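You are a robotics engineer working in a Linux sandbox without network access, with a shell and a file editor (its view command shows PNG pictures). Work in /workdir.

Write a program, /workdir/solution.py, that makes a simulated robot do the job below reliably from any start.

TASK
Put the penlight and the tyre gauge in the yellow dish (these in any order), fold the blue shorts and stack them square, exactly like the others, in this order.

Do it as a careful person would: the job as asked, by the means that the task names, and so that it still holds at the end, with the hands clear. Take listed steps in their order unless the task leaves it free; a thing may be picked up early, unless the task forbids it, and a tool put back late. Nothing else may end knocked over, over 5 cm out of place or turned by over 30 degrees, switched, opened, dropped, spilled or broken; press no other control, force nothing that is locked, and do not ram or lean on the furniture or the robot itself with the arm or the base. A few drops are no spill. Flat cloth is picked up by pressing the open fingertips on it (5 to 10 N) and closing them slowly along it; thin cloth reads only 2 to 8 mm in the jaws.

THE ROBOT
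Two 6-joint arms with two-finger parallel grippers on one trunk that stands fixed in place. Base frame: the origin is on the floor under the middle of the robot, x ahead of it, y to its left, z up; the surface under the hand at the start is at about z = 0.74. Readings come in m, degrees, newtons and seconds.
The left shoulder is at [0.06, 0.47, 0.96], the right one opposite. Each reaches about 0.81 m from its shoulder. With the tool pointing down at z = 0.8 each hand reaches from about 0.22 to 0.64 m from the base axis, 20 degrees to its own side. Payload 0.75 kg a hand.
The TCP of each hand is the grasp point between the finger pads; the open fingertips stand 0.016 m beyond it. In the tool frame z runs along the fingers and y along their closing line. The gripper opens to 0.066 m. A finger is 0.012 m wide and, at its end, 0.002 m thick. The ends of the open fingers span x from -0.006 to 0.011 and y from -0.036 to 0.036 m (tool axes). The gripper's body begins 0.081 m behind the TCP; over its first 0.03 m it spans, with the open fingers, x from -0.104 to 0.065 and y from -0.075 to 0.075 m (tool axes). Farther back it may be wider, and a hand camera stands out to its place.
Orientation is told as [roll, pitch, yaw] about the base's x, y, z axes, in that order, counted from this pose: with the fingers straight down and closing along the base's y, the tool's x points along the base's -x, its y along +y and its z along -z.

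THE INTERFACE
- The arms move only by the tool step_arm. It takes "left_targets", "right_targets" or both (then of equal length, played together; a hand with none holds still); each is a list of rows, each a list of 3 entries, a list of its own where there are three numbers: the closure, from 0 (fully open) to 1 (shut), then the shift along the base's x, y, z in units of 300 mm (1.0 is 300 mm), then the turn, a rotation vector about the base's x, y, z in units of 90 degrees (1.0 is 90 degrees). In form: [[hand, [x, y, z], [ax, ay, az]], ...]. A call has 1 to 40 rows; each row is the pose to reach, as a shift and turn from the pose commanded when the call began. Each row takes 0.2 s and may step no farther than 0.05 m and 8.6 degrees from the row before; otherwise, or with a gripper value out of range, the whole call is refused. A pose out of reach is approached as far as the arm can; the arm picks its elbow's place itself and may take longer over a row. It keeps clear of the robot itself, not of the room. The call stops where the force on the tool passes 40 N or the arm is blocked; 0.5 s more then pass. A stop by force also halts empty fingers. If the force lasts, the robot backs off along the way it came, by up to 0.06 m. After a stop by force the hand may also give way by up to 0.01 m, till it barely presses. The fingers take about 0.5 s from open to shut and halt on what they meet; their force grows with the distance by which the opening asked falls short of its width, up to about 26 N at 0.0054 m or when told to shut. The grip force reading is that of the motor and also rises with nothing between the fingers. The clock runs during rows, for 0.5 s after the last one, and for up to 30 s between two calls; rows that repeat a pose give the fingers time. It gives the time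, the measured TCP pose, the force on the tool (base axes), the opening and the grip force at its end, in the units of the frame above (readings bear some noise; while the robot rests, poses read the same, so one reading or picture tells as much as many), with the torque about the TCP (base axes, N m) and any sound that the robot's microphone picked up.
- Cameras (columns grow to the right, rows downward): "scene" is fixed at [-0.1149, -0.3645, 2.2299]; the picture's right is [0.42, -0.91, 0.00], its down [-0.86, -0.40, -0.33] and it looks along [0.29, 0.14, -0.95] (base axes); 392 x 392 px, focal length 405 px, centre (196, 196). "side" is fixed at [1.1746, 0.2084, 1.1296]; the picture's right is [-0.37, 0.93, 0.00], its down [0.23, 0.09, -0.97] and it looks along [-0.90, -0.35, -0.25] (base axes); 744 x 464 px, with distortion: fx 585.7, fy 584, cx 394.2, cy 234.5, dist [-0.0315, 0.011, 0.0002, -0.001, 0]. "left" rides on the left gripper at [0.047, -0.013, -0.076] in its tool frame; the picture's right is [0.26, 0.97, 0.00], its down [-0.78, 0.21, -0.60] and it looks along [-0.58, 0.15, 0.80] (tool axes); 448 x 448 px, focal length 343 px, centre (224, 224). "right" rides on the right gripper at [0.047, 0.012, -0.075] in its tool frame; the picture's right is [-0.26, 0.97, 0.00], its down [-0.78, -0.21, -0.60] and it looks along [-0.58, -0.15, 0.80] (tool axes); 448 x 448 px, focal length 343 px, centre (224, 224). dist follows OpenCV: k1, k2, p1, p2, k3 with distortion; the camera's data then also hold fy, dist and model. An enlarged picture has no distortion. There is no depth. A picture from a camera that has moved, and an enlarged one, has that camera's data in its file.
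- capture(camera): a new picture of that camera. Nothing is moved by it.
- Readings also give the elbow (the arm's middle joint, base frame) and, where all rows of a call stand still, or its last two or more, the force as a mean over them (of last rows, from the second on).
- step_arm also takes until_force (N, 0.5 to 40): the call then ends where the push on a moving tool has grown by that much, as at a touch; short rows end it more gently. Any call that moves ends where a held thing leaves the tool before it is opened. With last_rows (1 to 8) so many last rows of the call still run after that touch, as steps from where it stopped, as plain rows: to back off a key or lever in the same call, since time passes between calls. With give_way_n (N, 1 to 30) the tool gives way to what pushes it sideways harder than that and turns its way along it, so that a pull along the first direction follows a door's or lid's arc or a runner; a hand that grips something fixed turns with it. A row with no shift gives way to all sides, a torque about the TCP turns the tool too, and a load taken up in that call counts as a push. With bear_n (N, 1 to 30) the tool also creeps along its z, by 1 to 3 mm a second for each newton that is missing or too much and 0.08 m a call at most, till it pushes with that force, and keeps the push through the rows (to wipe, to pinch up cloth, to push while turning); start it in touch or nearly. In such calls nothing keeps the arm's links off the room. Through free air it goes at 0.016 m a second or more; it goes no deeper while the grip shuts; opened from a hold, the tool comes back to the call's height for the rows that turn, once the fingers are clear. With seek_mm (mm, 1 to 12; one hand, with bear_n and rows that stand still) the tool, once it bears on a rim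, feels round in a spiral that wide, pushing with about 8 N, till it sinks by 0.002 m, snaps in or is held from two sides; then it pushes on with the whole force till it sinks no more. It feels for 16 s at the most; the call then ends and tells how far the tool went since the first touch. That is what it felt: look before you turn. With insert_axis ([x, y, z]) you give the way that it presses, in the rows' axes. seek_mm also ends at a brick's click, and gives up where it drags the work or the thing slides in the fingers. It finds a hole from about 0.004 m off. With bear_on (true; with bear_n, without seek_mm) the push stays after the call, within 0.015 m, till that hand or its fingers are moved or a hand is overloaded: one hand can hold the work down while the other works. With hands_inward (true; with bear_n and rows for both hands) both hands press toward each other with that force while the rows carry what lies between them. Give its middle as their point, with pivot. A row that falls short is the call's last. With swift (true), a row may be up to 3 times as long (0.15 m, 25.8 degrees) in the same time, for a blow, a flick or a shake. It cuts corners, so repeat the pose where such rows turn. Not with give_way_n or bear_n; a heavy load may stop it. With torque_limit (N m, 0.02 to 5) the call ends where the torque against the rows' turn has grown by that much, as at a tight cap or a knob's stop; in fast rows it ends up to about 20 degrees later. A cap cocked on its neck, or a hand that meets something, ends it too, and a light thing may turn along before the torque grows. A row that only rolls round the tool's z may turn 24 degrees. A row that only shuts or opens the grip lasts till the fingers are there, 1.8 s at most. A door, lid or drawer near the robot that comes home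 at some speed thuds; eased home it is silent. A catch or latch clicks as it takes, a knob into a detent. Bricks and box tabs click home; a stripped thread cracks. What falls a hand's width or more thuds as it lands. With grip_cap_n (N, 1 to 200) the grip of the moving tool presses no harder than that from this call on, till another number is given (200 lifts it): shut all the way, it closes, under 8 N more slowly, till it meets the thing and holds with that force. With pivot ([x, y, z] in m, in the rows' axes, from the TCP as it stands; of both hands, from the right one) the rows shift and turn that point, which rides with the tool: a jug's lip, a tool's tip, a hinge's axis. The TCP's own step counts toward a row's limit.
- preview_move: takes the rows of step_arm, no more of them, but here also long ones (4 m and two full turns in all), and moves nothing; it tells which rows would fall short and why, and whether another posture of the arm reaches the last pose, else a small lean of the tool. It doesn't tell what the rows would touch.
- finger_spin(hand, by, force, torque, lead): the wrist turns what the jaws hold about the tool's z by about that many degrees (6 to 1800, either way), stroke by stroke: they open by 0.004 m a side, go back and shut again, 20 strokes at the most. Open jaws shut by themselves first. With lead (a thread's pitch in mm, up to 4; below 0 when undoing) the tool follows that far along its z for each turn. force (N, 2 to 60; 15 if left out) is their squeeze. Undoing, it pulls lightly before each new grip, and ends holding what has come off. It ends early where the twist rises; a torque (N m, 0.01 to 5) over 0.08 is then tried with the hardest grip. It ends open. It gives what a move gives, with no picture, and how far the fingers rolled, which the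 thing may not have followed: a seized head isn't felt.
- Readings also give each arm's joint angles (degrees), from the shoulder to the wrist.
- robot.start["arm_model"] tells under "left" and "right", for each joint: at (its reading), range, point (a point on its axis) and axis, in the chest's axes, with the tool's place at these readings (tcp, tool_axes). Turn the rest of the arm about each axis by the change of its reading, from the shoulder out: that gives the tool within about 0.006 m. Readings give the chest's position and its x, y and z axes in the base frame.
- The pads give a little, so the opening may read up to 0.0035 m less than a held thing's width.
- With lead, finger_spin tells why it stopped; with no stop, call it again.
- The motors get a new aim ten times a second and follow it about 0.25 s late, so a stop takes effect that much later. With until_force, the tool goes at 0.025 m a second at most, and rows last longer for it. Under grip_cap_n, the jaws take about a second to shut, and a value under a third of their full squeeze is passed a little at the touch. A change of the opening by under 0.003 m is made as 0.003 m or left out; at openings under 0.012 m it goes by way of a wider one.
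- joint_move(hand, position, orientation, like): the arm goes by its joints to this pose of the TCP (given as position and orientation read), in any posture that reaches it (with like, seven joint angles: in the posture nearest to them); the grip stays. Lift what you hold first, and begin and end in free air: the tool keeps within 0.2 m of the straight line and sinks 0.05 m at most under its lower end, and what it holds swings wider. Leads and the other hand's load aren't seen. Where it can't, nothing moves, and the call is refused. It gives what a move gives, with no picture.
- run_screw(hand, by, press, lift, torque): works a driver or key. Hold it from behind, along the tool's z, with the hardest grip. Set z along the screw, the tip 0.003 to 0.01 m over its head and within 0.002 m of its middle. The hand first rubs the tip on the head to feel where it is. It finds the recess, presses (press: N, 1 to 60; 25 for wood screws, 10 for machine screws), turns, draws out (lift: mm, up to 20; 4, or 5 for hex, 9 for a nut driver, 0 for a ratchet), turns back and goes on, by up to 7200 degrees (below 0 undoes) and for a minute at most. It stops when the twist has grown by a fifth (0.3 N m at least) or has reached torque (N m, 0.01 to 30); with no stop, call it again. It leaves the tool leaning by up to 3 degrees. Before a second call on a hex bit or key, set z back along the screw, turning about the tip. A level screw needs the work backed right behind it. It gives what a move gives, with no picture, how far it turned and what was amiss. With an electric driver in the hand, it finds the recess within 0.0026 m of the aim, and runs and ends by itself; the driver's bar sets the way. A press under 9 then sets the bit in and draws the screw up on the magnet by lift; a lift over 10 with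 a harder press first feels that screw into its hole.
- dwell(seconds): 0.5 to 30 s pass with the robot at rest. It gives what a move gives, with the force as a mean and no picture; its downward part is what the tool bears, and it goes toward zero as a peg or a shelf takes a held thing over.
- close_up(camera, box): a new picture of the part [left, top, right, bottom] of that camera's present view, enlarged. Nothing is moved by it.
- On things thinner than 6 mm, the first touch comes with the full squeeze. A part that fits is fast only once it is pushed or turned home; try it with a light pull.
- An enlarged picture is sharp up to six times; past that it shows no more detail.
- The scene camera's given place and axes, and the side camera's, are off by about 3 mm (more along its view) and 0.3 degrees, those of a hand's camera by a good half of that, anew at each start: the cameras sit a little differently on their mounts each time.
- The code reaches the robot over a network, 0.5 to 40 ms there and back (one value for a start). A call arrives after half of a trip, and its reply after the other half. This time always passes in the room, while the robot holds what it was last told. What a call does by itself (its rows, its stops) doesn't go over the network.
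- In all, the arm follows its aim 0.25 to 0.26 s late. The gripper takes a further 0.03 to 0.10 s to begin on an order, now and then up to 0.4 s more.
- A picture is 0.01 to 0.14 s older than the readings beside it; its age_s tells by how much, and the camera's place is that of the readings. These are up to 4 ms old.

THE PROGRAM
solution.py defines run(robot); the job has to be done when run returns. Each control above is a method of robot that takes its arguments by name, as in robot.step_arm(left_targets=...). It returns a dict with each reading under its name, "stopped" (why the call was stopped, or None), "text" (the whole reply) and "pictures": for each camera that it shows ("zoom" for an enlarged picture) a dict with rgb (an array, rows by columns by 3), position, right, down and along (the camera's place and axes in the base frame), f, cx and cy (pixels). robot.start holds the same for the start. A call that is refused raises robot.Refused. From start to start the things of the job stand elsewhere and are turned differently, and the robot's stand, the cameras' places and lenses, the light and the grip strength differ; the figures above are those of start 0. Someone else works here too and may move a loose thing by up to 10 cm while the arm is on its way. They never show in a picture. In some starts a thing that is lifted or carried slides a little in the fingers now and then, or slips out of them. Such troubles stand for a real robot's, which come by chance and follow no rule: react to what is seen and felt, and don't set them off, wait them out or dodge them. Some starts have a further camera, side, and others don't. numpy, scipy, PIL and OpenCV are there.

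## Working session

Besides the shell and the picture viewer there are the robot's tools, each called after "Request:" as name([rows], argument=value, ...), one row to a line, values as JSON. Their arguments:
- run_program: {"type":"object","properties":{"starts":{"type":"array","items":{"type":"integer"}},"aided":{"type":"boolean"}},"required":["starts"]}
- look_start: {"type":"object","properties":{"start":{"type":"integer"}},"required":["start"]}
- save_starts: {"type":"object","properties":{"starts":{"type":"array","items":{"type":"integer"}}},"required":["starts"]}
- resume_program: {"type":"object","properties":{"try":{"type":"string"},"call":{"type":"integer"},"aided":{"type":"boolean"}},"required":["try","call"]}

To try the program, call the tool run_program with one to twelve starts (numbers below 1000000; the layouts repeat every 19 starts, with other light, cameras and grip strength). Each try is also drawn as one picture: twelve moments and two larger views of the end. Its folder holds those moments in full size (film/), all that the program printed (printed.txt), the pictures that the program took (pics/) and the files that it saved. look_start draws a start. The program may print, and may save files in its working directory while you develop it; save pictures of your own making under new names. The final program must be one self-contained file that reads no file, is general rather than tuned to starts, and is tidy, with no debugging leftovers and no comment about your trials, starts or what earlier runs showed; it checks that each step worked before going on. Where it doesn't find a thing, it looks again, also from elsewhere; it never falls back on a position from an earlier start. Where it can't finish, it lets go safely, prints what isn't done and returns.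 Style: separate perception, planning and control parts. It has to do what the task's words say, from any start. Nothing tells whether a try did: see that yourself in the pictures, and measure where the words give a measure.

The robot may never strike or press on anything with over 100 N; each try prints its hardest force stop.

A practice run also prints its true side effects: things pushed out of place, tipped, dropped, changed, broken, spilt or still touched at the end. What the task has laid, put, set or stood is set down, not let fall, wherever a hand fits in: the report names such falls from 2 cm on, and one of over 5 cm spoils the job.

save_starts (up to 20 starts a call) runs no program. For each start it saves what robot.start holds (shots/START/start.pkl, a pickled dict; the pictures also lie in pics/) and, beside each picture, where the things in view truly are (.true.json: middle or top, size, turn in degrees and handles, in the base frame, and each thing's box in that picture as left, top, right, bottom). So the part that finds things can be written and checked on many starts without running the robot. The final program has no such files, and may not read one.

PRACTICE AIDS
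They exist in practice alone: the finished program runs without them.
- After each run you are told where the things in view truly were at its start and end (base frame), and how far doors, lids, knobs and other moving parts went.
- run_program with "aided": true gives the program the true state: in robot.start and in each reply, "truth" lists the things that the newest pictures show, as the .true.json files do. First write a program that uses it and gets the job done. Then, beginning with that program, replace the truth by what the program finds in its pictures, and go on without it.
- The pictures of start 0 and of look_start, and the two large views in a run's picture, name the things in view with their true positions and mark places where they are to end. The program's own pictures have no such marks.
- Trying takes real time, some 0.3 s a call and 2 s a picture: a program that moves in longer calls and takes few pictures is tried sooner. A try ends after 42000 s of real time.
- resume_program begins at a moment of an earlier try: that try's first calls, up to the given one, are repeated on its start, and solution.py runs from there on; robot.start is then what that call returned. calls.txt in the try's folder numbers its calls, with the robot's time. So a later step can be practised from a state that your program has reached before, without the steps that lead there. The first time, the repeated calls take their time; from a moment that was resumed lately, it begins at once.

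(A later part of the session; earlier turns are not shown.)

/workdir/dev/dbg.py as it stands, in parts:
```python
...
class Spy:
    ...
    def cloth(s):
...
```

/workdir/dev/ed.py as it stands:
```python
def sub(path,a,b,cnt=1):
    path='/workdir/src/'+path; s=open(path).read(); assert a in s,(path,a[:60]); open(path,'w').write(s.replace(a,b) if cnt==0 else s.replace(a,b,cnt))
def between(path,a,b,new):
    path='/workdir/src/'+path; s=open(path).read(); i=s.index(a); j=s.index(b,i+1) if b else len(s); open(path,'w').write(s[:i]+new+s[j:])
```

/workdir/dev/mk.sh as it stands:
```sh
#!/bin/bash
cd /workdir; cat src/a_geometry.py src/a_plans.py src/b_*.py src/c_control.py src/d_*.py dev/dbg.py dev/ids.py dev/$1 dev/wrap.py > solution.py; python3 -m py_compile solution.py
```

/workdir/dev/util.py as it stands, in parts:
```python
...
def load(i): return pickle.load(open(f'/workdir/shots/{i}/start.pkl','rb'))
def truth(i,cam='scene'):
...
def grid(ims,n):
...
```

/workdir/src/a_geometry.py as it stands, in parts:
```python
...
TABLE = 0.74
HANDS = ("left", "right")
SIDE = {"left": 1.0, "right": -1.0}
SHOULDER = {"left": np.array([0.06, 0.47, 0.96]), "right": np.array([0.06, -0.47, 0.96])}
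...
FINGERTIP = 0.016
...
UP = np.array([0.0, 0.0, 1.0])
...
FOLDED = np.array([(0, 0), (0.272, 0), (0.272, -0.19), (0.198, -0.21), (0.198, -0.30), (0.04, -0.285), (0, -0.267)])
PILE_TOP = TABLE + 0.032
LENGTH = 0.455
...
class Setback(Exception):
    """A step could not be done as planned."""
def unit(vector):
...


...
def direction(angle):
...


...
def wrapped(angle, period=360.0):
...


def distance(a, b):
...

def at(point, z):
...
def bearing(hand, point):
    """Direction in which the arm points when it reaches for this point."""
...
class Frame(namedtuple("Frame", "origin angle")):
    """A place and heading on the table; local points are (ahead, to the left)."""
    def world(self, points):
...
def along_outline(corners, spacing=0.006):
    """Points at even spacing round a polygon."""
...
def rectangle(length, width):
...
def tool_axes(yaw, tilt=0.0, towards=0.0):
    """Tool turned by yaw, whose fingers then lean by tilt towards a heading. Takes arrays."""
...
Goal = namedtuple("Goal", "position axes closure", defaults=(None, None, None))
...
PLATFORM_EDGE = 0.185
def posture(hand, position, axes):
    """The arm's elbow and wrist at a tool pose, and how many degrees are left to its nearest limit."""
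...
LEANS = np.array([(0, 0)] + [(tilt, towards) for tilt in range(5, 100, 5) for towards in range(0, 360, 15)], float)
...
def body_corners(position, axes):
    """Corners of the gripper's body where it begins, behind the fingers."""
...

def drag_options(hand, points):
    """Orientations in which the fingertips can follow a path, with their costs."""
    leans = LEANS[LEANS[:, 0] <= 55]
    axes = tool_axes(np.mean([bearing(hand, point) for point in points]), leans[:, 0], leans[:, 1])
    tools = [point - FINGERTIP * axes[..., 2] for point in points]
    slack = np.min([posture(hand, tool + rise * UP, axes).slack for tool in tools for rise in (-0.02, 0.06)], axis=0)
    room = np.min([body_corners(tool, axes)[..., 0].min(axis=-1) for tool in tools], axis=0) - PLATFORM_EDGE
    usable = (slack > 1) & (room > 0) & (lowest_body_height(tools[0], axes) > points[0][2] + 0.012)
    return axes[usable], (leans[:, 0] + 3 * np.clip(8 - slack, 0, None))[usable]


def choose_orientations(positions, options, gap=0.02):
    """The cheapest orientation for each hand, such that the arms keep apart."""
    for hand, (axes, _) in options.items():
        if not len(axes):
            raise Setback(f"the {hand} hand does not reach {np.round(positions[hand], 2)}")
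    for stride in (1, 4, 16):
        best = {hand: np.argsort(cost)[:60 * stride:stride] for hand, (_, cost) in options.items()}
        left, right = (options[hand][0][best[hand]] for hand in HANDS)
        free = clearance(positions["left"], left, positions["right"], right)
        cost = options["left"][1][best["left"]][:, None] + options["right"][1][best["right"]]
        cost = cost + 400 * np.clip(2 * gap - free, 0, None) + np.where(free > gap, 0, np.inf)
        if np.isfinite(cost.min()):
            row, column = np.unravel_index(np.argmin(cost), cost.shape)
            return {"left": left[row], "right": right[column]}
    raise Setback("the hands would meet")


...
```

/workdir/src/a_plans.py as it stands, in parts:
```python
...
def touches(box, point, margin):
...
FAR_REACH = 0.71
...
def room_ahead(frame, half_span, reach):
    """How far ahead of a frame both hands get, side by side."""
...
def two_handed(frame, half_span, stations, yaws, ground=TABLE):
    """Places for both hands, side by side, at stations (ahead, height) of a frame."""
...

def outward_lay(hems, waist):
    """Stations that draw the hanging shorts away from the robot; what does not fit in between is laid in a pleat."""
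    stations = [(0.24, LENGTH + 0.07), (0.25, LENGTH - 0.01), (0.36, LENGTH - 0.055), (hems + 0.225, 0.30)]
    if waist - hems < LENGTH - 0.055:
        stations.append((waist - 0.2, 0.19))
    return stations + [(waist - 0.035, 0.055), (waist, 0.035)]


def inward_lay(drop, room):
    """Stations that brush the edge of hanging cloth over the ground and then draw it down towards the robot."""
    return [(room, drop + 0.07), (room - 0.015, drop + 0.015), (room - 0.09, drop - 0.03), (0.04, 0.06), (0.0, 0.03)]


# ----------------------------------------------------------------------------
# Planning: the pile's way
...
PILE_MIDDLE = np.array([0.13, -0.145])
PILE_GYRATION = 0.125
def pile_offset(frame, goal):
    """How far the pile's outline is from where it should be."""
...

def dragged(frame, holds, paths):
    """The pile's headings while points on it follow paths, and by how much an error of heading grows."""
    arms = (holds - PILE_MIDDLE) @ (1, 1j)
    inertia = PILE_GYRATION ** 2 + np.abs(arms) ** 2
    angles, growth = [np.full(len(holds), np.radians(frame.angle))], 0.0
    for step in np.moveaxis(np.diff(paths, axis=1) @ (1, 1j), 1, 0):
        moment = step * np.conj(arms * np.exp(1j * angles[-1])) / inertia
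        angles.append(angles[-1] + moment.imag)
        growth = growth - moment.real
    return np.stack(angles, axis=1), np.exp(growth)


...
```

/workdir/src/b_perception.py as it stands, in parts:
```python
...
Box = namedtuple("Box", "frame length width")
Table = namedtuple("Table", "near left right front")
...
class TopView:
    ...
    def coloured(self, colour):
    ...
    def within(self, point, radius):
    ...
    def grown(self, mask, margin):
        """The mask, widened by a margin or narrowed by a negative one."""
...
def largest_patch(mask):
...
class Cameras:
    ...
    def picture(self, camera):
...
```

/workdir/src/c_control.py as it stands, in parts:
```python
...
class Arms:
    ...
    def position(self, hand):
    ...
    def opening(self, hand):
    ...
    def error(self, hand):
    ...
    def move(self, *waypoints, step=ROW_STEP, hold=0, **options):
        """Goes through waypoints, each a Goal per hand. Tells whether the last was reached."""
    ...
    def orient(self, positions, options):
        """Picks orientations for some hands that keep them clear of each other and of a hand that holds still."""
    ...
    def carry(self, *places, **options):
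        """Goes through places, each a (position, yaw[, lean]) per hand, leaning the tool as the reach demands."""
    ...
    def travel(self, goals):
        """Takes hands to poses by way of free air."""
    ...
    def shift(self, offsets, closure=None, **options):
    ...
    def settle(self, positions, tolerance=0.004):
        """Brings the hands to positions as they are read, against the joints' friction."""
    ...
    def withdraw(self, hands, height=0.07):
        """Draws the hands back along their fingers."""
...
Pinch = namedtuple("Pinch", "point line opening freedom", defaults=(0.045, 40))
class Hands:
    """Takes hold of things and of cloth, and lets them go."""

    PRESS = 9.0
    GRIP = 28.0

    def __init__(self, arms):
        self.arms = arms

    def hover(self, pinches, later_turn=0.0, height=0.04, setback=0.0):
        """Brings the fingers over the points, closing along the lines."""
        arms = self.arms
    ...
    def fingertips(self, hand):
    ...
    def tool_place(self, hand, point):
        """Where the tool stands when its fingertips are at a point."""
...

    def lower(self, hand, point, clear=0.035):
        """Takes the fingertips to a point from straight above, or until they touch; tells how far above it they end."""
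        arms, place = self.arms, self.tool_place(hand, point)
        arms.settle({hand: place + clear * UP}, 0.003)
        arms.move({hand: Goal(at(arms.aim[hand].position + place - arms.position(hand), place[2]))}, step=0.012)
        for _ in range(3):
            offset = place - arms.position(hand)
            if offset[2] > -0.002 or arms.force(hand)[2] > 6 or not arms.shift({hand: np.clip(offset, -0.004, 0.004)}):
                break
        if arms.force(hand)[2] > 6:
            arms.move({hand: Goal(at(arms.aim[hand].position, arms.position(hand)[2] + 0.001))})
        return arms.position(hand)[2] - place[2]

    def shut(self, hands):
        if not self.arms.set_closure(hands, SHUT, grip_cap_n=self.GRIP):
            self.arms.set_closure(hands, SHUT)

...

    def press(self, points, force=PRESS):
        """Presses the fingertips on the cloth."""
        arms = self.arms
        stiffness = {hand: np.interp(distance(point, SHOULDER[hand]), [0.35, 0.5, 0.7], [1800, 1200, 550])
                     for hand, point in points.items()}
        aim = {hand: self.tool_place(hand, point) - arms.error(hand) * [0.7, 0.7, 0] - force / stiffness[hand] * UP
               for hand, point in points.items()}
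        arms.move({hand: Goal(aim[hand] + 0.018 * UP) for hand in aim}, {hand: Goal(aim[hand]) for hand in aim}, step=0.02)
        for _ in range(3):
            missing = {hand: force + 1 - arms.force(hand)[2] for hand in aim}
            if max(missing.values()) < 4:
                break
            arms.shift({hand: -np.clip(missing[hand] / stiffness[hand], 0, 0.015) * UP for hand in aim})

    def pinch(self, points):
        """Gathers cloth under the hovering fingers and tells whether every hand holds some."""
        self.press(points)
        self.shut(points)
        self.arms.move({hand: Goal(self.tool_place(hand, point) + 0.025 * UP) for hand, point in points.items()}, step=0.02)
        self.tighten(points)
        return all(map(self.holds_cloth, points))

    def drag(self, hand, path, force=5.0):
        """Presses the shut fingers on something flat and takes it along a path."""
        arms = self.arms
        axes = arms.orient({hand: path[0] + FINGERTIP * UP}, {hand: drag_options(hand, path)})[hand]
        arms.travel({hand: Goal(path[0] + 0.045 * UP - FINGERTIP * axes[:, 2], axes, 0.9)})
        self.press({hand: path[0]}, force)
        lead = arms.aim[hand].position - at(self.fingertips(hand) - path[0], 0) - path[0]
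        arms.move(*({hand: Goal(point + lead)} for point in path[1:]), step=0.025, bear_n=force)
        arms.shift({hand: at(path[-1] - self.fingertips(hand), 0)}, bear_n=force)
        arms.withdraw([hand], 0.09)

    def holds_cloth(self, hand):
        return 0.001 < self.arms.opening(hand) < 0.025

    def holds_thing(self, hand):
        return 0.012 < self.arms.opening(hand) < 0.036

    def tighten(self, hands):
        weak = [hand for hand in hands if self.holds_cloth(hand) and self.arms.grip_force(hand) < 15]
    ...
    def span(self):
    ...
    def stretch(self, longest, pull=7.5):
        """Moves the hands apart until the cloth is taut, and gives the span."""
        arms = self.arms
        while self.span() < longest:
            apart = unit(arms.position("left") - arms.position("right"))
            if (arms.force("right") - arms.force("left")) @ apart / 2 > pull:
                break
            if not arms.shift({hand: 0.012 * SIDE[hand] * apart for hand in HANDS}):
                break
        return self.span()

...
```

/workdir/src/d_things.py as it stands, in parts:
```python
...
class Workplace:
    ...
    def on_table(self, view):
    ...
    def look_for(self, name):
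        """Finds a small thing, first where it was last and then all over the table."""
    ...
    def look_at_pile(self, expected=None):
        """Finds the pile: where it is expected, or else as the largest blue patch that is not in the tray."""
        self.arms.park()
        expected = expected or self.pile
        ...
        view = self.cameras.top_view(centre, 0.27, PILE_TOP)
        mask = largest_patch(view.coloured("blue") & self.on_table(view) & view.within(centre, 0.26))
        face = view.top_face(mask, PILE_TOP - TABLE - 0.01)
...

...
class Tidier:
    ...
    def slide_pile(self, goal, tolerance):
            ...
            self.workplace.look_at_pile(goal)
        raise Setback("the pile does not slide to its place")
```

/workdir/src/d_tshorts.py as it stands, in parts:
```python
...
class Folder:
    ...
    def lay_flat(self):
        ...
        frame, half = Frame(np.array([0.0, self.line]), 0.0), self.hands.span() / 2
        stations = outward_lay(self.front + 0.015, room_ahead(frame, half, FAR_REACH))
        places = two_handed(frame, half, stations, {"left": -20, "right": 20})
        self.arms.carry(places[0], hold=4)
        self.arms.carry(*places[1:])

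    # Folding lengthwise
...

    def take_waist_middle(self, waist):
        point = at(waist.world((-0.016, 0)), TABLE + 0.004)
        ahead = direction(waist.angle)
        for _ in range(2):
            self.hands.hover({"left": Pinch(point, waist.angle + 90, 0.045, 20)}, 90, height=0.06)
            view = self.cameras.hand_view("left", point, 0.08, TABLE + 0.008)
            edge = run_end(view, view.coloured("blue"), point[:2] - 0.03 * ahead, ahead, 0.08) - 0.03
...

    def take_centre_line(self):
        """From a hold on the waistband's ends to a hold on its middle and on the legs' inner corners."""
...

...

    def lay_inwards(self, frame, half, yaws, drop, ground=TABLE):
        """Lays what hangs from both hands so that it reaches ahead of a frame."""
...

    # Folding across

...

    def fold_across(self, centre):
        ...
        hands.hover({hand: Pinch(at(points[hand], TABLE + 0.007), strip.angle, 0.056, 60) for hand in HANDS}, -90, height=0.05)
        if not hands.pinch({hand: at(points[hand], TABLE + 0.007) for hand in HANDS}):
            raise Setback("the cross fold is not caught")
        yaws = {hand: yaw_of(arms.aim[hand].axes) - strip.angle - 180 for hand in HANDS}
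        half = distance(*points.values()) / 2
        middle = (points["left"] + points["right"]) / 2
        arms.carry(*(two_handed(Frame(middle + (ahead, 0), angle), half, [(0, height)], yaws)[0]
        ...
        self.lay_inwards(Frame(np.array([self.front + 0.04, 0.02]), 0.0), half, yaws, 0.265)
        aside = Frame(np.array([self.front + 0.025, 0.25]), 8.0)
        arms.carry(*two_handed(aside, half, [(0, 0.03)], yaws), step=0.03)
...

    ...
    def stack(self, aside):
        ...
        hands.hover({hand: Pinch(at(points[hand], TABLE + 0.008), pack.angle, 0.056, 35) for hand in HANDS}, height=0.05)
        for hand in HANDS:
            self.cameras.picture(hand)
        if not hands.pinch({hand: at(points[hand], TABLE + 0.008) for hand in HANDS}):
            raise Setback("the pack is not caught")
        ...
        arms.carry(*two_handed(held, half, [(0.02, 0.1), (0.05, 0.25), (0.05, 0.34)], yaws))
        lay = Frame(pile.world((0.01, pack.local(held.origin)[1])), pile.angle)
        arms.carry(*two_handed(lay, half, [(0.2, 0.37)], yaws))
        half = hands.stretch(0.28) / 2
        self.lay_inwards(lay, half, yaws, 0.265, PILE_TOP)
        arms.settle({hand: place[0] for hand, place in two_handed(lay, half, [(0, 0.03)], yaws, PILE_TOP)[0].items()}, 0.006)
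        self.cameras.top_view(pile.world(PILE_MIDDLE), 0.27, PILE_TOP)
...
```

View /workdir/view/a.png

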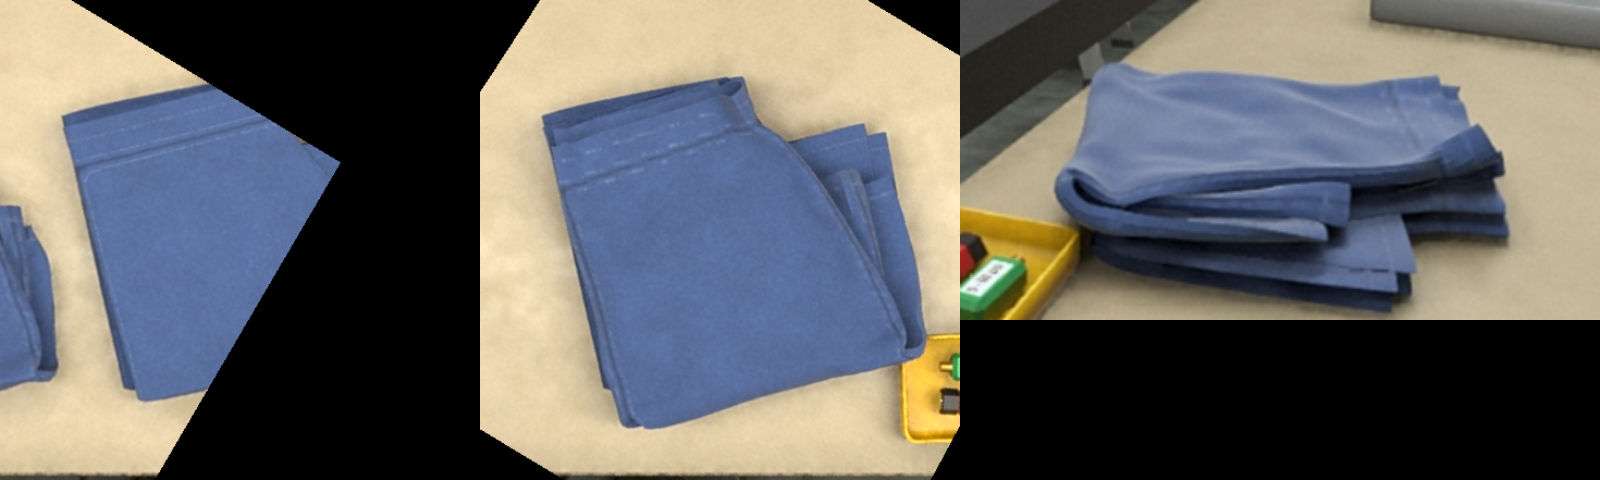

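```bash
cd /workdir
cat > /tmp/p.py <<'E'
exec(open('/workdir/dev/ed.py').read())
# --- control
between('c_control.py','    def lower(self','    def shut(','''    def lower(self, hand, point, clear=0.035):
        """Takes the fingertips to a point from straight above, or until they touch; tells how far above it they end."""
        arms, place = self.arms, self.tool_place(hand, point)
        arms.settle({hand: place + clear * UP}, 0.003)
        arms.shift({hand: place - arms.position(hand) + 0.005 * UP}, step=0.012)
        for _ in range(8):
            offset = place - arms.position(hand)
            if offset[2] > -0.002 or arms.force(hand)[2] > 6 or not arms.shift({hand: np.clip(offset, -0.006, 0.006)}):
                break
        if arms.force(hand)[2] > 6:
            arms.shift({hand: 0.003 * UP})
        return arms.position(hand)[2] - place[2]

''')
between('c_control.py','    def press(self','    def holds_cloth(','''    def press(self, points, force=PRESS):
        """Presses the fingertips on the cloth."""
        arms = self.arms
        stiffness = {hand: np.interp(distance(point, SHOULDER[hand]), [0.35, 0.5, 0.7], [1800, 1200, 550])
                     for hand, point in points.items()}
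        aim = {hand: self.tool_place(hand, point) - arms.error(hand) * [0.7, 0.7, 0] - force / stiffness[hand] * UP
               for hand, point in points.items()}
        arms.move({hand: Goal(at(aim[hand], arms.aim[hand].position[2])) for hand in aim},
                  {hand: Goal(aim[hand] + 0.018 * UP) for hand in aim}, {hand: Goal(aim[hand]) for hand in aim}, step=0.02)
        for _ in range(5):
            missing = {hand: force - arms.force(hand)[2] for hand in aim if arms.force(hand)[2] < force - 1.5}
            if not missing or not arms.shift({hand: -min((lack + 1) / stiffness[hand], 0.015) * UP for hand, lack in missing.items()}):
                break

    def pinch(self, points, least=0.001, deeper=None):
        """Gathers cloth under the hovering fingers, and tells whether each hand holds at least this thickness."""
        arms, thin = self.arms, dict(points)
        opened = {hand: Goal(closure=arms.aim[hand].closure) for hand in points}
        for force in (self.PRESS, self.PRESS + 3, self.PRESS + 3)[:3 if deeper else 1]:
            if force > self.PRESS:
                arms.move({hand: opened[hand] for hand in thin}, {
                    hand: Goal(self.tool_place(hand, point) + 0.045 * UP) for hand, point in thin.items()})
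                thin = {hand: point + at(deeper[hand], 0) for hand, point in thin.items()}
            self.press(thin, force)
            self.shut(thin)
            self.tighten(thin)
            thin = {hand: point for hand, point in thin.items() if arms.opening(hand) < least}
            if not thin:
                break
        arms.move({hand: Goal(arms.position(hand) + 0.025 * UP) for hand in points}, step=0.02)
        return not thin and all(map(self.holds_cloth, points))

    def approach(self, hand, path, height, way=None):
        """Brings the shut fingers over the start of a path, in a posture that can follow it."""
        axes = self.arms.orient({hand: path[0] + FINGERTIP * UP}, {hand: path_options(hand, path, way)})[hand]
        self.arms.travel({hand: Goal(path[0] + height * UP - FINGERTIP * axes[:, 2], axes, 0.9)})

    def drag(self, hand, path, force=6.0):
        """Presses the fingers on something flat and takes it along a path."""
        arms = self.arms
        self.approach(hand, path, 0.045)
        self.press({hand: path[0]}, force + 3)
        lead = arms.aim[hand].position - at(self.fingertips(hand) - path[0], 0) - path[0]
        arms.move(*({hand: Goal(point + lead)} for point in path[1:]), step=0.025, bear_n=force)
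        arms.shift({hand: at(path[-1] - self.fingertips(hand), 0)}, bear_n=force)
        arms.withdraw([hand], 0.09)

    def push(self, hand, start, end):
        """Moves the fingertips just above the table from one point to another, and tells where they got."""
        arms, way = self.arms, at(unit((end - start)[:2]), 0)
        self.approach(hand, [start, end], 0.08, way[:2])
        self.lower(hand, start, 0.06)
        arms.shift({hand: at(end - self.fingertips(hand) - 0.004 * way, 0)}, step=0.02)
        for _ in range(3):
            offset = end - self.fingertips(hand)
            if offset @ way < 0.002 or not arms.shift({hand: at(offset, max(offset[2], -0.004))}):
                break
        reached = self.fingertips(hand)
        arms.shift({hand: -0.035 * way + 0.01 * UP})
        arms.withdraw([hand], 0.09)
        return reached

''')
sub('c_control.py','PRESS = 9.0','PRESS = 11.0')
sub('c_control.py','''@ apart / 2 > pull:
                break''','''@ apart / 2 > pull:
                arms.shift({hand: -0.004 * SIDE[hand] * apart for hand in HANDS})
                break''')
# --- geometry
between('a_geometry.py','def drag_options','def choose_orientations','''def path_options(hand, points, way=None):
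    """Orientations in which the fingertips can follow a path, with their costs; to push, they point the way."""
    leans = LEANS[LEANS[:, 0] <= 55]
    axes = tool_axes(np.mean([bearing(hand, point) for point in points]), leans[:, 0], leans[:, 1])
    tools = [point - FINGERTIP * axes[..., 2] for point in points]
    slack = np.min([posture(hand, tool + rise * UP, axes).slack for tool in tools for rise in (-0.02, 0.06)], axis=0)
    room = np.min([body_corners(tool, axes)[..., 0].min(axis=-1) for tool in tools], axis=0) - PLATFORM_EDGE
    body = body_corners(tools[0], axes) - points[0]
    usable = (slack > 1) & (room > 0) & (body[..., 2].min(axis=-1) > 0.012)
    cost = leans[:, 0]
    if way is not None:
        lead = np.degrees(np.arctan2(axes[:, :2, 2] @ way, -axes[:, 2, 2]))
        usable &= (lead > 12) & (body[..., 2].min(axis=-1) > 0.03) & ((body[..., :2] @ way < 0) | (body[..., 2] > 0.075)).all(axis=-1)
        cost = 0.2 * cost + np.clip(30 - lead, 0, None)
    return axes[usable], (cost + 3 * np.clip(8 - slack, 0, None))[usable]


''')
# --- plans
between('a_plans.py','def outward_lay','# -----','''def outward_lay(hems, waist):
    """Stations that draw the hanging shorts away from the robot; what does not fit in between is laid in a pleat."""
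    stations = [(hems, LENGTH + 0.07), (hems + 0.01, LENGTH - 0.01), (hems + 0.12, LENGTH - 0.055), (hems + 0.25, 0.30)]
    if waist - hems < LENGTH - 0.03:
        stations.append((waist - 0.22, 0.21))
    return stations + [(waist - 0.035, 0.055), (waist, 0.035)]


def inward_lay(drop, start):
    """Stations that brush the edge of hanging cloth over the ground and then draw it down towards the robot."""
    return [(start, drop + 0.07), (start - 0.015, drop + 0.015), (start - 0.09, drop - 0.03), (0.04, 0.06), (0.0, 0.03)]


''')
between('a_plans.py','def dragged(',None,'''def stacking_place(table, dish):
    """Where both hands reach over the pile, clear of the dish."""
    places = [Frame(np.array([x, 0.0]), 10.0) for x in max(table.near - 0.025, 0.26) + np.arange(0, 0.15, 0.01)]
    return next((place for place in places if not any(touches(dish, point, 0.015) for point in place.world(along_outline(FOLDED)))),
                places[0])


def pile_motions(frame, holds, paths, dish):
    """While points of the pile follow paths: its last headings, how errors of heading grow, and how far it shoves the dish."""
    holds, paths = holds @ (1, 1j), paths @ (1, 1j)
    arms = holds - PILE_MIDDLE @ (1, 1j)
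    angles, growth = [np.full(len(holds), np.radians(frame.angle))], 0.0
    for step in np.diff(paths).T:
        moment = step * np.conj(arms * np.exp(1j * angles[-1])) / (PILE_GYRATION ** 2 + np.abs(arms) ** 2)
        angles.append(angles[-1] + moment.imag)
        growth = growth - moment.real
    angles = np.stack(angles, axis=1)
    rim = dish.frame.world(along_outline(rectangle(dish.length, dish.width), 0.025)) @ (1, 1j)
    local = (rim - paths[..., None]) * np.exp(-1j * angles[..., None]) + holds[:, None, None]
    overlap = np.minimum(local.real + 0.02, 0.175 - np.abs(local.imag + 0.15)).max(axis=-1).clip(0)
    return np.degrees(angles[:, -1]), np.exp(growth), overlap


def plan_drag(frame, goal, dish):
    """The path for a fingertip on the pile that brings it closest to a goal, past the dish."""
    spots = [(x, y) for x in np.arange(0.035, 0.24, 0.025) for y in -np.arange(0.035, 0.26, 0.025) if x < 0.17 or y > -0.16]
    bends = [(0.5, 0.0)] + [(share, bulge) for share in (0.15, 0.5, 0.85) for bulge in (0.04, 0.08, 0.14)]
    holds = np.repeat(spots, len(bends), axis=0)
    shares, bulges = np.tile(bends, (len(spots), 1)).T[..., None]
    starts, ends = frame.world(holds), goal.world(holds)
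    vias = starts + shares * (ends - starts) + bulges * (1, 0)
    paths = np.concatenate([np.linspace(starts, vias, 10, endpoint=False, axis=1), np.linspace(vias, ends, 11, axis=1)], axis=1)
    angles, growth, overlap = pile_motions(frame, holds, paths, dish)
    shove = overlap.max(axis=1) - overlap[:, [0, -1]].max(axis=1).clip(max=0.02)
    reach = np.linalg.norm(paths - SHOULDER["right"][:2], axis=-1).max(axis=1)
    cost = np.abs(angles - goal.angle) + 2 * growth + 30 * bulges[:, 0] + 1500 * shove
    cost += 30 * (reach - 0.58).clip(0) + 3000 * (reach - FAR_REACH).clip(0)
    best = np.argmin(cost)
    return [starts[best], vias[best], ends[best]]


Push = namedtuple("Push", "hand side hold start way length")
# Places on the pile's sides, each with the heading that leads into the pile.
PUSH_SPOTS = np.array([(x, 0, -90) for x in np.arange(0.04, 0.24, 0.015)] + [(0, -y, 0) for y in np.arange(0.04, 0.24, 0.015)]
                      + [(0.272, -y, 180) for y in np.arange(0.04, 0.16, 0.015)] + [(x, -0.29, 90) for x in np.arange(0.06, 0.17, 0.015)])
PUSH_RUN_UP = 0.035
PUSH_HEIGHT = TABLE + 0.008


def plan_push(frame, goal, dish):
    """The push on a side of the pile that brings it closest to a goal, past the dish, or None if none helps."""
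    spots, skews, lengths = (grid.ravel() for grid in np.meshgrid(
        np.arange(len(PUSH_SPOTS)), (-14, -7, 0, 7, 14), (0.006, 0.012, 0.02, 0.03, 0.045, 0.065, 0.09, 0.12, 0.15)))
    holds, sides = PUSH_SPOTS[spots, :2], PUSH_SPOTS[spots, 2]
    starts, ways = frame.world(holds), direction(frame.angle + sides + skews).T
    ends = starts + lengths[:, None] * ways
    angles, _, overlap = pile_motions(frame, holds, np.linspace(starts, ends, 8, axis=1), dish)
    middles = ends @ (1, 1j) + (PILE_MIDDLE - holds) @ (1, 1j) * np.exp(1j * np.radians(angles))

    def miss(middle, angle):
        offset = middle - goal.world(PILE_MIDDLE) @ (1, 1j)
        return np.abs(offset) + offset.real.clip(0) + 0.004 * np.abs(angle - goal.angle)

    gain = miss(frame.world(PILE_MIDDLE) @ (1, 1j), frame.angle) - miss(middles, angles) - 0.0001 * np.abs(skews)
    gain -= 6 * (overlap.max(axis=1) - max(overlap[0, 0], 0.01)).clip(0)
    for best in np.argsort(-gain)[:(gain > 0.003).sum()]:
        path = [at(starts[best] - PUSH_RUN_UP * ways[best], PUSH_HEIGHT), at(ends[best], PUSH_HEIGHT)]
        costs = {hand: path_options(hand, path, ways[best])[1] for hand in HANDS
                 if max(distance(point, SHOULDER[hand]) for point in path) < FAR_REACH and not touches(dish, path[0], 0.025)}
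        hand = min(costs, key=lambda hand: costs[hand].min(initial=np.inf), default=None)
        if hand and len(costs[hand]):
            return Push(hand, sides[best], holds[best], starts[best], ways[best], lengths[best])
    return None
''')
sub('d_things.py','''        raise Setback("the pile does not slide to its place")''','''        raise Setback("the pile does not slide to its place")

    def push_stack(self, goal):
        """Pushes the pile by its sides, which leaves what lies on top alone, and learns where they touch the fingers."""
        workplace, dish, play = self.workplace, self.workplace.look_for("dish"), {}
        for _ in range(16):
            push = plan_push(workplace.pile, goal, dish)
            if push is None or pile_offset(workplace.pile, goal) < 0.01:
                break
            end = push.start + (push.length + play.get(push.side, -0.008)) * push.way
            reached = self.hands.push(push.hand, at(push.start - PUSH_RUN_UP * push.way, PUSH_HEIGHT), at(end, PUSH_HEIGHT))
            pile = workplace.look_at_pile(Frame(workplace.pile.origin + push.length * push.way, workplace.pile.angle))
            moved = (pile.world(push.hold) - push.start) @ push.way
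            play[push.side] = np.clip((reached[:2] - push.start) @ push.way - moved, -0.02, 0.02)
        if pile_offset(workplace.pile, goal) > 0.04:
            raise Setback("the pile does not get back to its place")''')
sub('d_things.py','''        mask = largest_patch(view.coloured("blue") & self.on_table(view) & view.within(centre, 0.26))''','''        mask = largest_patch(view.coloured("blue") & view.grown(self.on_table(view), 0.06) & view.within(centre, 0.26))''')
# --- shorts
sub('d_tshorts.py','''        stations = outward_lay(self.front + 0.015, room_ahead(frame, half, FAR_REACH))
        places = two_handed(frame, half, stations, {"left": -20, "right": 20})
        self.arms.carry(places[0], hold=4)
        self.arms.carry(*places[1:])
''','''        stations = outward_lay(max(self.workplace.table.near + 0.025, 0.24), room_ahead(frame, half, FAR_REACH + 0.01))
        self.lay(two_handed(frame, half, stations, {"left": -20, "right": 20}))

    def lay(self, places):
        """Takes what hangs from both hands to a first place, lets it settle and lays it through the others."""
        for _ in range(3):
            laid = self.arms.carry(places[0], hold=4) and self.arms.carry(*places[1:], step=0.035)
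            if not all(map(self.hands.holds_cloth, HANDS)):
                raise Setback("the shorts slip out of the fingers")
            if laid:
                return
        raise Setback("the arms do not get through the laying")
''')
between('d_tshorts.py','    def take_waist_middle','    def take_centre_line','''    def take_waist_middle(self, waist):
        point = at(waist.world((-0.03, 0)), TABLE + 0.004)
        self.hands.hover({"left": Pinch(point, waist.angle + 90, 0.045, 20)}, 90, height=0.06)
        return self.hands.pinch({"left": point}, 0.0038, {"left": -0.01 * direction(waist.angle)})

''')
between('d_tshorts.py','    def lay_inwards','    # Folding across','''    def lay_inwards(self, frame, half, yaws, drop, ground=TABLE, run_up=0.17):
        """Lays what hangs from both hands so that it reaches ahead of a frame."""
        self.lay(two_handed(frame, half, inward_lay(drop, min(drop + run_up, room_ahead(frame, half, 0.745))), yaws, ground))

''')
sub('d_tshorts.py','''        if not hands.pinch({hand: at(points[hand], TABLE + 0.007) for hand in HANDS}):''','''        if not hands.pinch({hand: at(points[hand], TABLE + 0.007) for hand in HANDS}, 0.0042,
                           {hand: 0.012 * SIDE[hand] * across for hand in HANDS}):''')
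sub('d_tshorts.py','''        half = distance(*points.values()) / 2
        middle =''','''        half = hands.span() / 2
        middle =''')
sub('d_tshorts.py',"aside = Frame(np.array([self.front + 0.025, 0.25]), 8.0)","aside = Frame(np.array([self.front + 0.02, 0.235]), 5.0)")
sub('d_tshorts.py','''        for hand in HANDS:
            self.cameras.picture(hand)
        if not hands.pinch({hand: at(points[hand], TABLE + 0.008) for hand in HANDS}):''','''        if not hands.pinch({hand: at(points[hand], TABLE + 0.008) for hand in HANDS}, 0.0045, {hand: 0.004 * ahead for hand in HANDS}):''')
sub('d_tshorts.py',"pile.world((0.01, pack","pile.world((0.026, pack")
sub('d_tshorts.py',"0.265, PILE_TOP)\n","0.265, PILE_TOP, 0.11)\n")
E
python3 /tmp/p.py
cat > dev/t_push.py <<'E'
exec(open('/workdir/dev/lib.py').read())
import pickle,time; PILES=pickle.load(open('/workdir/dev/piles.pkl','rb')); rng=np.random.default_rng(0)
for i in range(19):
    T=truth(i); d=np.array(T['yellow dish inside']['top'][:2]); dish=Box(Frame(d,90.),.15,.104); near=d[0]-0.085
    f=stacking_place(Table(near,0,0,0),dish); f0=f; goal=Frame(*PILES[i]); o=''; t0=time.time(); sh=0
    for k in range(16):
        p=plan_push(f,goal,dish)
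        if p is None or pile_offset(f,goal)<0.01: break
        hold=p.hold+rng.normal(0,0.008)*direction(p.side+90); st=f.world(hold); en=st+max(p.length+rng.normal(0,0.004),0)*p.way
        a,_,ov=pile_motions(f,hold[None],np.linspace(st,en,8)[None],dish); f=Frame(Frame(en,a[0]).world(-hold),a[0]); sh=max(sh,ov.max()-0.02)
        o+=f" {p.hand[0]}{'>' if p.side==-90 else '^' if p.side==0 else 'v' if p.side==180 else '<'}{p.length*100:.0f}"
    print(i,f0.origin,o,'|',round(pile_offset(f,goal),3),(f.world(PILE_MIDDLE)-goal.world(PILE_MIDDLE)),round(f.angle-goal.angle),round(sh,3),round(time.time()-t0,1))
E
python3 dev/t_push.py
```

```text
0 [0.26 0.  ]  l>15 r>15 r^15 r>15 r>3 r>1 | 0.0 [-0. -0.] 0 0 0.1
1 [0.3 0. ]  l>12 r^6 | 0.002 [0. 0.] 0 0 0.0
2 [0.31 0.  ]  r^15 l>6 r>12 r>6 | 0.072 [0.044 0.013] 9 0.004 0.1
3 [0.26 0.  ]  l>15 r>15 r>15 r>4 | 0.003 [-0.     0.002] 0 0 0.0
4 [0.26 0.  ]  l>9 | 0.417 [-0.278  0.275] 7 0 0.7
5 [0.26 0.  ]  l>15 r>6 | 0.008 [ 0.002 -0.006] 1 0 0.0
6 [0.26 0.  ]  l>15 r>15 r>12 r^3 | 0.008 [-0.006  0.001] -1 0 0.0
7 [0.26 0.  ]  l>15 r^9 r^4 r>15 r>9 r>1 | 0.002 [-0.001  0.   ] 0 0 0.1
8 [0.31 0.  ]  r^15 r^15 r^2 | 0.187 [-0.     0.185] -1 0.004 0.0
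9 [0.26 0.  ]  l>15 r>9 r^3 r<2 | 0.035 [0.002 0.002] 10 0 0.0
10 [0.26 0.  ]  l>15 r^15 r>15 r>9 | 0.009 [ 0.001 -0.004] -2 0 0.0
11 [0.26 0.  ]  l>15 r>12 r^6 r>15 r^2 r>1 r<1 | 0.01 [ 0.007 -0.004] 1 0 0.1
12 [0.26 0.  ]  l>15 r>15 r^4 r>1 | 0.007 [ 0.    -0.007] 0 0 0.0
13 [0.31 0.  ]  r^15 r^9 r^3 | 0.101 [0.005 0.101] 0 0.004 0.0
14 [0.26 0.  ]  l>15 r>15 r>12 r<1 | 0.004 [0.003 0.001] 0 0 0.0
15 [0.26 0.  ]  l>3 r^12 l>12 r>15 r>6 | 0.009 [ 0.004 -0.   ] -1 0 0.5
16 [0.26 0.  ]  l>15 r>15 r>15 | 0.009 [-0.001 -0.002] 2 0 0.0
17 [0.26 0.  ]  l>15 r^12 r>15 r>3 r<2 | 0.005 [-0.     0.004] 0 0 0.0
18 [0.26 0.  ]  l>15 r>15 r^15 r>15 r^4 | 0.003 [-0.003  0.   ] 0 0 0.1
```

```bash
cd /workdir; cat > /tmp/p.py <<'E'
exec(open('/workdir/dev/ed.py').read())
sub('a_plans.py','def pile_motions(frame, holds','def pile_motions(angle, holds')
sub('a_plans.py','np.full(len(holds), np.radians(frame.angle))','np.radians(angle) + np.zeros(len(holds))')
sub('a_plans.py','pile_motions(frame, holds, paths, dish)\n    shove','pile_motions(frame.angle, holds, paths, dish)\n    shove')
sub('a_plans.py','dish.width), 0.025)) @','dish.width), 0.05)) @')
between('a_plans.py','Push = namedtuple',None,'''Push = namedtuple("Push", "hand side hold start way length")
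# Places on the pile's sides, each with the heading that leads into the pile.
PUSH_SPOTS = ([(x, 0, -90) for x in np.arange(0.03, 0.24, 0.025)] + [(0, -y, 0) for y in np.arange(0.045, 0.23, 0.025)]
              + [(0.272, -y, 180) for y in (0.045, 0.095, 0.145)] + [(x, -0.29, 90) for x in (0.07, 0.1, 0.13, 0.16)])
PUSHES = np.array([(*spot, skew, length) for spot in PUSH_SPOTS for skew in (-12, 0, 12)
                   for length in (0.008, 0.018, 0.035, 0.06, 0.1, 0.15)])
PUSH_RUN_UP = 0.035
PUSH_HEIGHT = TABLE + 0.008


def wrist_reach(hand, points, headings):
    """How far from the shoulder the wrist has to be for pushes with the fingers pointing their way."""
    offsets = (points - SHOULDER[hand][:2]) @ (1, 1j)
    leans = headings + wrapped(np.angle(offsets, deg=True) - headings).clip(-65, 65)
    return np.abs(offsets - 0.135 * np.exp(1j * np.radians(leans)))


def turned(points, angles):
    products = points @ (1, 1j) * np.exp(1j * np.radians(angles))
    return np.stack([products.real, products.imag], axis=-1)


def first_pushes(frame, goal, dish, depth=8, breadth=80):
    """Searches for series of pushes that take the pile to a goal past the dish; gives their first ones, best first."""
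    origins, angles, costs, firsts = frame.origin[None], np.array([frame.angle]), np.zeros(1), None
    ranking = []
    for level in range(depth):
        states, moves = (grid.ravel() for grid in np.indices((len(angles), len(PUSHES))))
        holds, (sides, skews, lengths) = PUSHES[moves, :2], PUSHES[moves, 2:].T
        headings = angles[states] + sides + skews
        starts, ways = origins[states] + turned(holds, angles[states]), direction(headings).T
        run_ups, ends = starts - PUSH_RUN_UP * ways, starts + lengths[:, None] * ways
        reach = np.min([np.maximum(wrist_reach(hand, run_ups, headings), wrist_reach(hand, ends, headings)) for hand in HANDS], axis=0)
        angles, growth, overlap = pile_motions(angles[states], holds, np.linspace(starts, ends, 5, axis=1), dish)
        origins, firsts = ends - turned(holds, angles), moves if firsts is None else firsts[states]
        offsets = origins + turned(PILE_MIDDLE, angles) - goal.world(PILE_MIDDLE)
        misses = np.linalg.norm(offsets, axis=1) + offsets[:, 0].clip(0) + 0.003 * np.abs(angles - goal.angle)
        costs = costs[states] + 0.003 + 0.03 * misses + 0.00005 * np.abs(skews) + 0.3 * (reach - 0.57).clip(0)
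        costs += 3 * (overlap.max(axis=1) - overlap[:, 0].clip(0.012)).clip(0)
        blocked = (np.abs(dish.frame.local(run_ups)) < np.array([dish.length, dish.width]) / 2 + 0.025).all(axis=1)
        blocked |= (reach > 0.585) | (run_ups[:, 0] < PLATFORM_EDGE + 0.05) | (origins[:, 0] < min(frame.origin[0], 0.26) - 0.02)
        order = np.argsort(costs + misses + 10 * blocked)[:(~blocked).sum()]
        ranking += [(costs[best] + misses[best], firsts[best]) for best in order[:20]]
        cells = np.rint(np.column_stack([origins[order] / 0.035, angles[order] / 10])) @ (1, 1e3, 1e6)
        kept = order[np.sort(np.unique(cells, return_index=True)[1])[:breadth]]
        origins, angles, costs, firsts = origins[kept], angles[kept], costs[kept], firsts[kept]
    return [PUSHES[move] for _, move in sorted(ranking)]


def plan_push(frame, goal, dish):
    """The next push towards a goal that a hand can make, or None."""
    for x, y, side, skew, length in first_pushes(frame, goal, dish):
        start, way = frame.world((x, y)), direction(frame.angle + side + skew)
        path = [at(start + step * way, PUSH_HEIGHT) for step in (-PUSH_RUN_UP, length)]
        costs = {hand: path_options(hand, path, way)[1].min(initial=np.inf) for hand in HANDS}
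        hand = min(costs, key=costs.get)
        if np.isfinite(costs[hand]):
            return Push(hand, side, np.array([x, y]), start, way, length)
    return None
''')
sub('a_plans.py','angles, growth, overlap = pile_motions(angles[states]','angles, _, overlap = pile_motions(angles[states]')
sub('a_plans.py','for level in range(depth)','for _ in range(depth)')
E
python3 /tmp/p.py; sed -i 's/pile_motions(f,hold/pile_motions(f.angle,hold/' dev/t_push.py; python3 dev/t_push.py
```

```text
0 [0.26 0.  ]  l>15 r>15 r>15 r>15 r^4 r^4 | 0.008 [-0.002  0.007] 0 0 2.6
1 [0.3 0. ]  l>10 r^6 l>4 | 0.009 [-0.008  0.002] 0 0 1.5
2 [0.31 0.  ]  r^10 l>10 r>15 r^4 r>4 r>1 | 0.007 [-0.003 -0.002] 1 0.004 2.6
3 [0.26 0.  ]  l>15 r>15 r>15 r>2 | 0.007 [-0.003  0.006] 0 0 1.8
4 [0.26 0.  ]  | 0.512 [-0.273  0.331] 24 0 0.8
5 [0.26 0.  ]  l>15 r>2 r>4 | 0.009 [ 0.    -0.008] 0 0 1.5
6 [0.26 0.  ]  l>15 r>15 r>15 r^4 | 0.002 [-0.001 -0.   ] 0 0 1.8
7 [0.26 0.  ]  l>15 r>15 r>15 r>6 | 0.002 [ 0.    -0.001] 0 0 1.8
8 [0.31 0.  ]  r^10 r>15 r>15 r>10 r<10 r^2 | 0.007 [-0.004 -0.003] 0 0.004 2.6
9 [0.26 0.  ]  l>15 r>15 r<4 r>1 r<1 | 0.008 [ 0.001 -0.   ] 2 0 2.2
10 [0.26 0.  ]  l>15 r>15 r>15 r>6 r<1 | 0.005 [0.001 0.005] 0 0 2.2
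11 [0.26 0.  ]  l>15 r>15 r>15 r>4 r>2 r<2 r<1 | 0.01 [-0.001 -0.005] 2 0 3.0
12 [0.26 0.  ]  l>15 r>15 r^6 r>2 | 0.007 [-0.     0.003] 1 0 1.8
13 [0.31 0.  ]  r^10 r>15 r>15 r<10 r^2 r^2 r<2 | 0.004 [-0.002  0.003] 0 0.004 2.8
14 [0.26 0.  ]  l>15 r>15 r>10 r>1 | 0.002 [0.    0.002] 0 0 1.8
15 [0.26 0.  ]  l>15 r>15 r^4 r>6 | 0.005 [-0.002 -0.003] 0 0.034 2.1
16 [0.26 0.  ]  l>10 r>15 r>15 r>4 | 0.006 [ 0.    -0.001] 2 0 1.8
17 [0.26 0.  ]  l>15 r>15 r^6 r>10 r^2 | 0.009 [-0.001  0.002] 2 0 2.2
18 [0.26 0.  ]  l>15 r>15 r>15 r>15 r^4 | 0.006 [-0.002  0.002] -1 0 2.1
```

```bash
cd /workdir; cat > /tmp/p.py <<'E'
exec(open('/workdir/dev/ed.py').read())
sub('a_plans.py','.max(axis=-1).clip(0)\n    return np.degrees','.max(axis=-1)\n    return np.degrees')
sub('a_plans.py','shove = overlap.max(axis=1) - overlap[:, [0, -1]].max(axis=1).clip(max=0.02)','shove = (overlap.max(axis=1) - overlap[:, [0, -1]].max(axis=1).clip(0, 0.02)).clip(0)')
sub('a_plans.py','costs += 3 * (overlap.max(axis=1) - overlap[:, 0].clip(0.012)).clip(0)','costs += 3 * (overlap[:, 1:].max(axis=1) + 0.12 * lengths - overlap[:, 0].clip(0.016)).clip(0)')
between('a_plans.py','def first_pushes','    for _ in range(depth)','''def first_push(frame, goal, dish, barred, depth=8, breadth=80):
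    """Searches for a series of pushes that takes the pile to a goal past the dish, and gives the first one's number."""
    origins, angles, costs, firsts = frame.origin[None], np.array([frame.angle]), np.zeros(1), None
    ranking = []
''')
sub('a_plans.py','''        order = np.argsort(costs + misses + 10 * blocked)[:(~blocked).sum()]
        ranking += [(costs[best] + misses[best], firsts[best]) for best in order[:20]]
''','''        costs += 10 * (blocked | np.isin(firsts, barred))
        order = np.argsort(costs + misses)
        ranking.append(((costs + misses)[order[0]], firsts[order[0]]))
''')
sub('a_plans.py','    return [PUSHES[move] for _, move in sorted(ranking)]','    return min(ranking)[1]')
sub('a_plans.py','''    for x, y, side, skew, length in first_pushes(frame, goal, dish):
''','''    barred = []
    for _ in range(25):
        barred.append(first_push(frame, goal, dish, barred))
        x, y, side, skew, length = PUSHES[barred[-1]]
''')
sub('a_plans.py','''        if np.isfinite(costs[hand]):''','''        if np.isfinite(costs[hand]):''')
E
python3 /tmp/p.py; python3 dev/t_push.py; sed 's/default_rng(0)/default_rng(5)/' dev/t_push.py > /tmp/t.py; python3 /tmp/t.py | cut -d'|' -f2 | awk '{printf "%s/%s/%s ", $1,$(NF-1),$NF}'
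```

```text
0 [0.26 0.  ]  l>15 r>15 r>15 r>10 r^6 r^1 | 0.001 [0. 0.] 0 0 3.0
1 [0.3 0. ]  l>10 r>4 r^6 | 0.006 [0.002 0.004] 1 0 2.6
2 [0.31 0.  ]  r^15 l>10 r>15 r>6 r>10 r<10 | 0.007 [-0.002  0.003] 1 0.004 2.6
3 [0.26 0.  ]  l>15 r>15 r>15 r>2 | 0.007 [-0.003  0.006] 0 0 2.2
4 [0.26 0.  ]  r^15 r>15 r>15 r>15 r<4 r^2 r<1 r>1 r<1 r>1 r<1 r<1 | 0.01 [ 0.008 -0.002] -1 0 11.2
5 [0.26 0.  ]  l>6 r>15 r^1 | 0.006 [0.005 0.003] 0 0 1.4
6 [0.26 0.  ]  l>15 r>15 r>15 r>2 r>1 | 0.001 [ 0. -0.] 0 0 2.2
7 [0.26 0.  ]  l>15 r>15 r>15 r>6 r>2 r<1 | 0.005 [0.    0.005] 0 0 2.6
8 [0.31 0.  ]  r^15 l>10 r>6 r>10 r>15 r<10 r^1 r<1 r<1 r^1 r<1 r^1 r<1 r<1 r<1 r^1 | 0.056 [0.034 0.04 ] -1 0.004 6.8
9 [0.26 0.  ]  l>10 r>15 r<10 r>6 r>2 r<4 r>4 r<1 r>1 r>1 r<1 r<1 r>1 r<1 r>1 r>1 | 0.018 [ 0.001 -0.007] 4 0 6.7
10 [0.26 0.  ]  l>15 r>15 r>15 r>10 r<4 r>2 | 0.003 [-0.002  0.002] 0 0 2.7
11 [0.26 0.  ]  l>15 r>15 r>15 r^1 r>2 r>1 r<2 | 0.007 [0.002 0.003] 1 0 3.3
12 [0.26 0.  ]  l>15 r>15 r^6 r>4 r<2 | 0.008 [0.    0.007] 0 0 2.1
13 [0.31 0.  ]  r^15 l>4 l>10 r>6 r>15 r<10 r<1 r^1 r<1 r^1 r<1 r<1 r^1 r<1 r<1 r^1 | 0.054 [0.024 0.046] 1 0.004 5.8
14 [0.26 0.  ]  l>15 r>15 r>15 r>1 | 0.007 [-0.005  0.002] 0 0 1.7
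15 [0.26 0.  ]  r^10 r>15 r>15 r>10 r>2 | 0.01 [-0.002  0.   ] 2 0 3.9
16 [0.26 0.  ]  l>15 r>15 r>10 r>6 | 0.006 [-0.005 -0.001] 0 0 1.7
17 [0.26 0.  ]  l>15 r>15 r>15 r<4 r>2 | 0.006 [-0.001 -0.006] 0 0 2.1
18 [0.26 0.  ]  l>15 r>15 r>15 r^15 r>6 | 0.006 [-0.  0.] -2 0 2.0
0.007/0/2.3 0.006/0/2.0 0.01/0.004/6.0 0.007/0/2.0 0.002/0/7.0 0.004/0/1.1 0.005/0/1.8 0.004/0/2.8 0.009/0.004/2.4 0.013/0/6.7 0.002/0/2.6 0.009/0/2.3 0.006/0/1.6 0.053/0.004/7.3 0.003/0/2.1 0.009/0/3.8 0.008/0/2.4 0.004/0/2.9 0.003/0/2.5 
```

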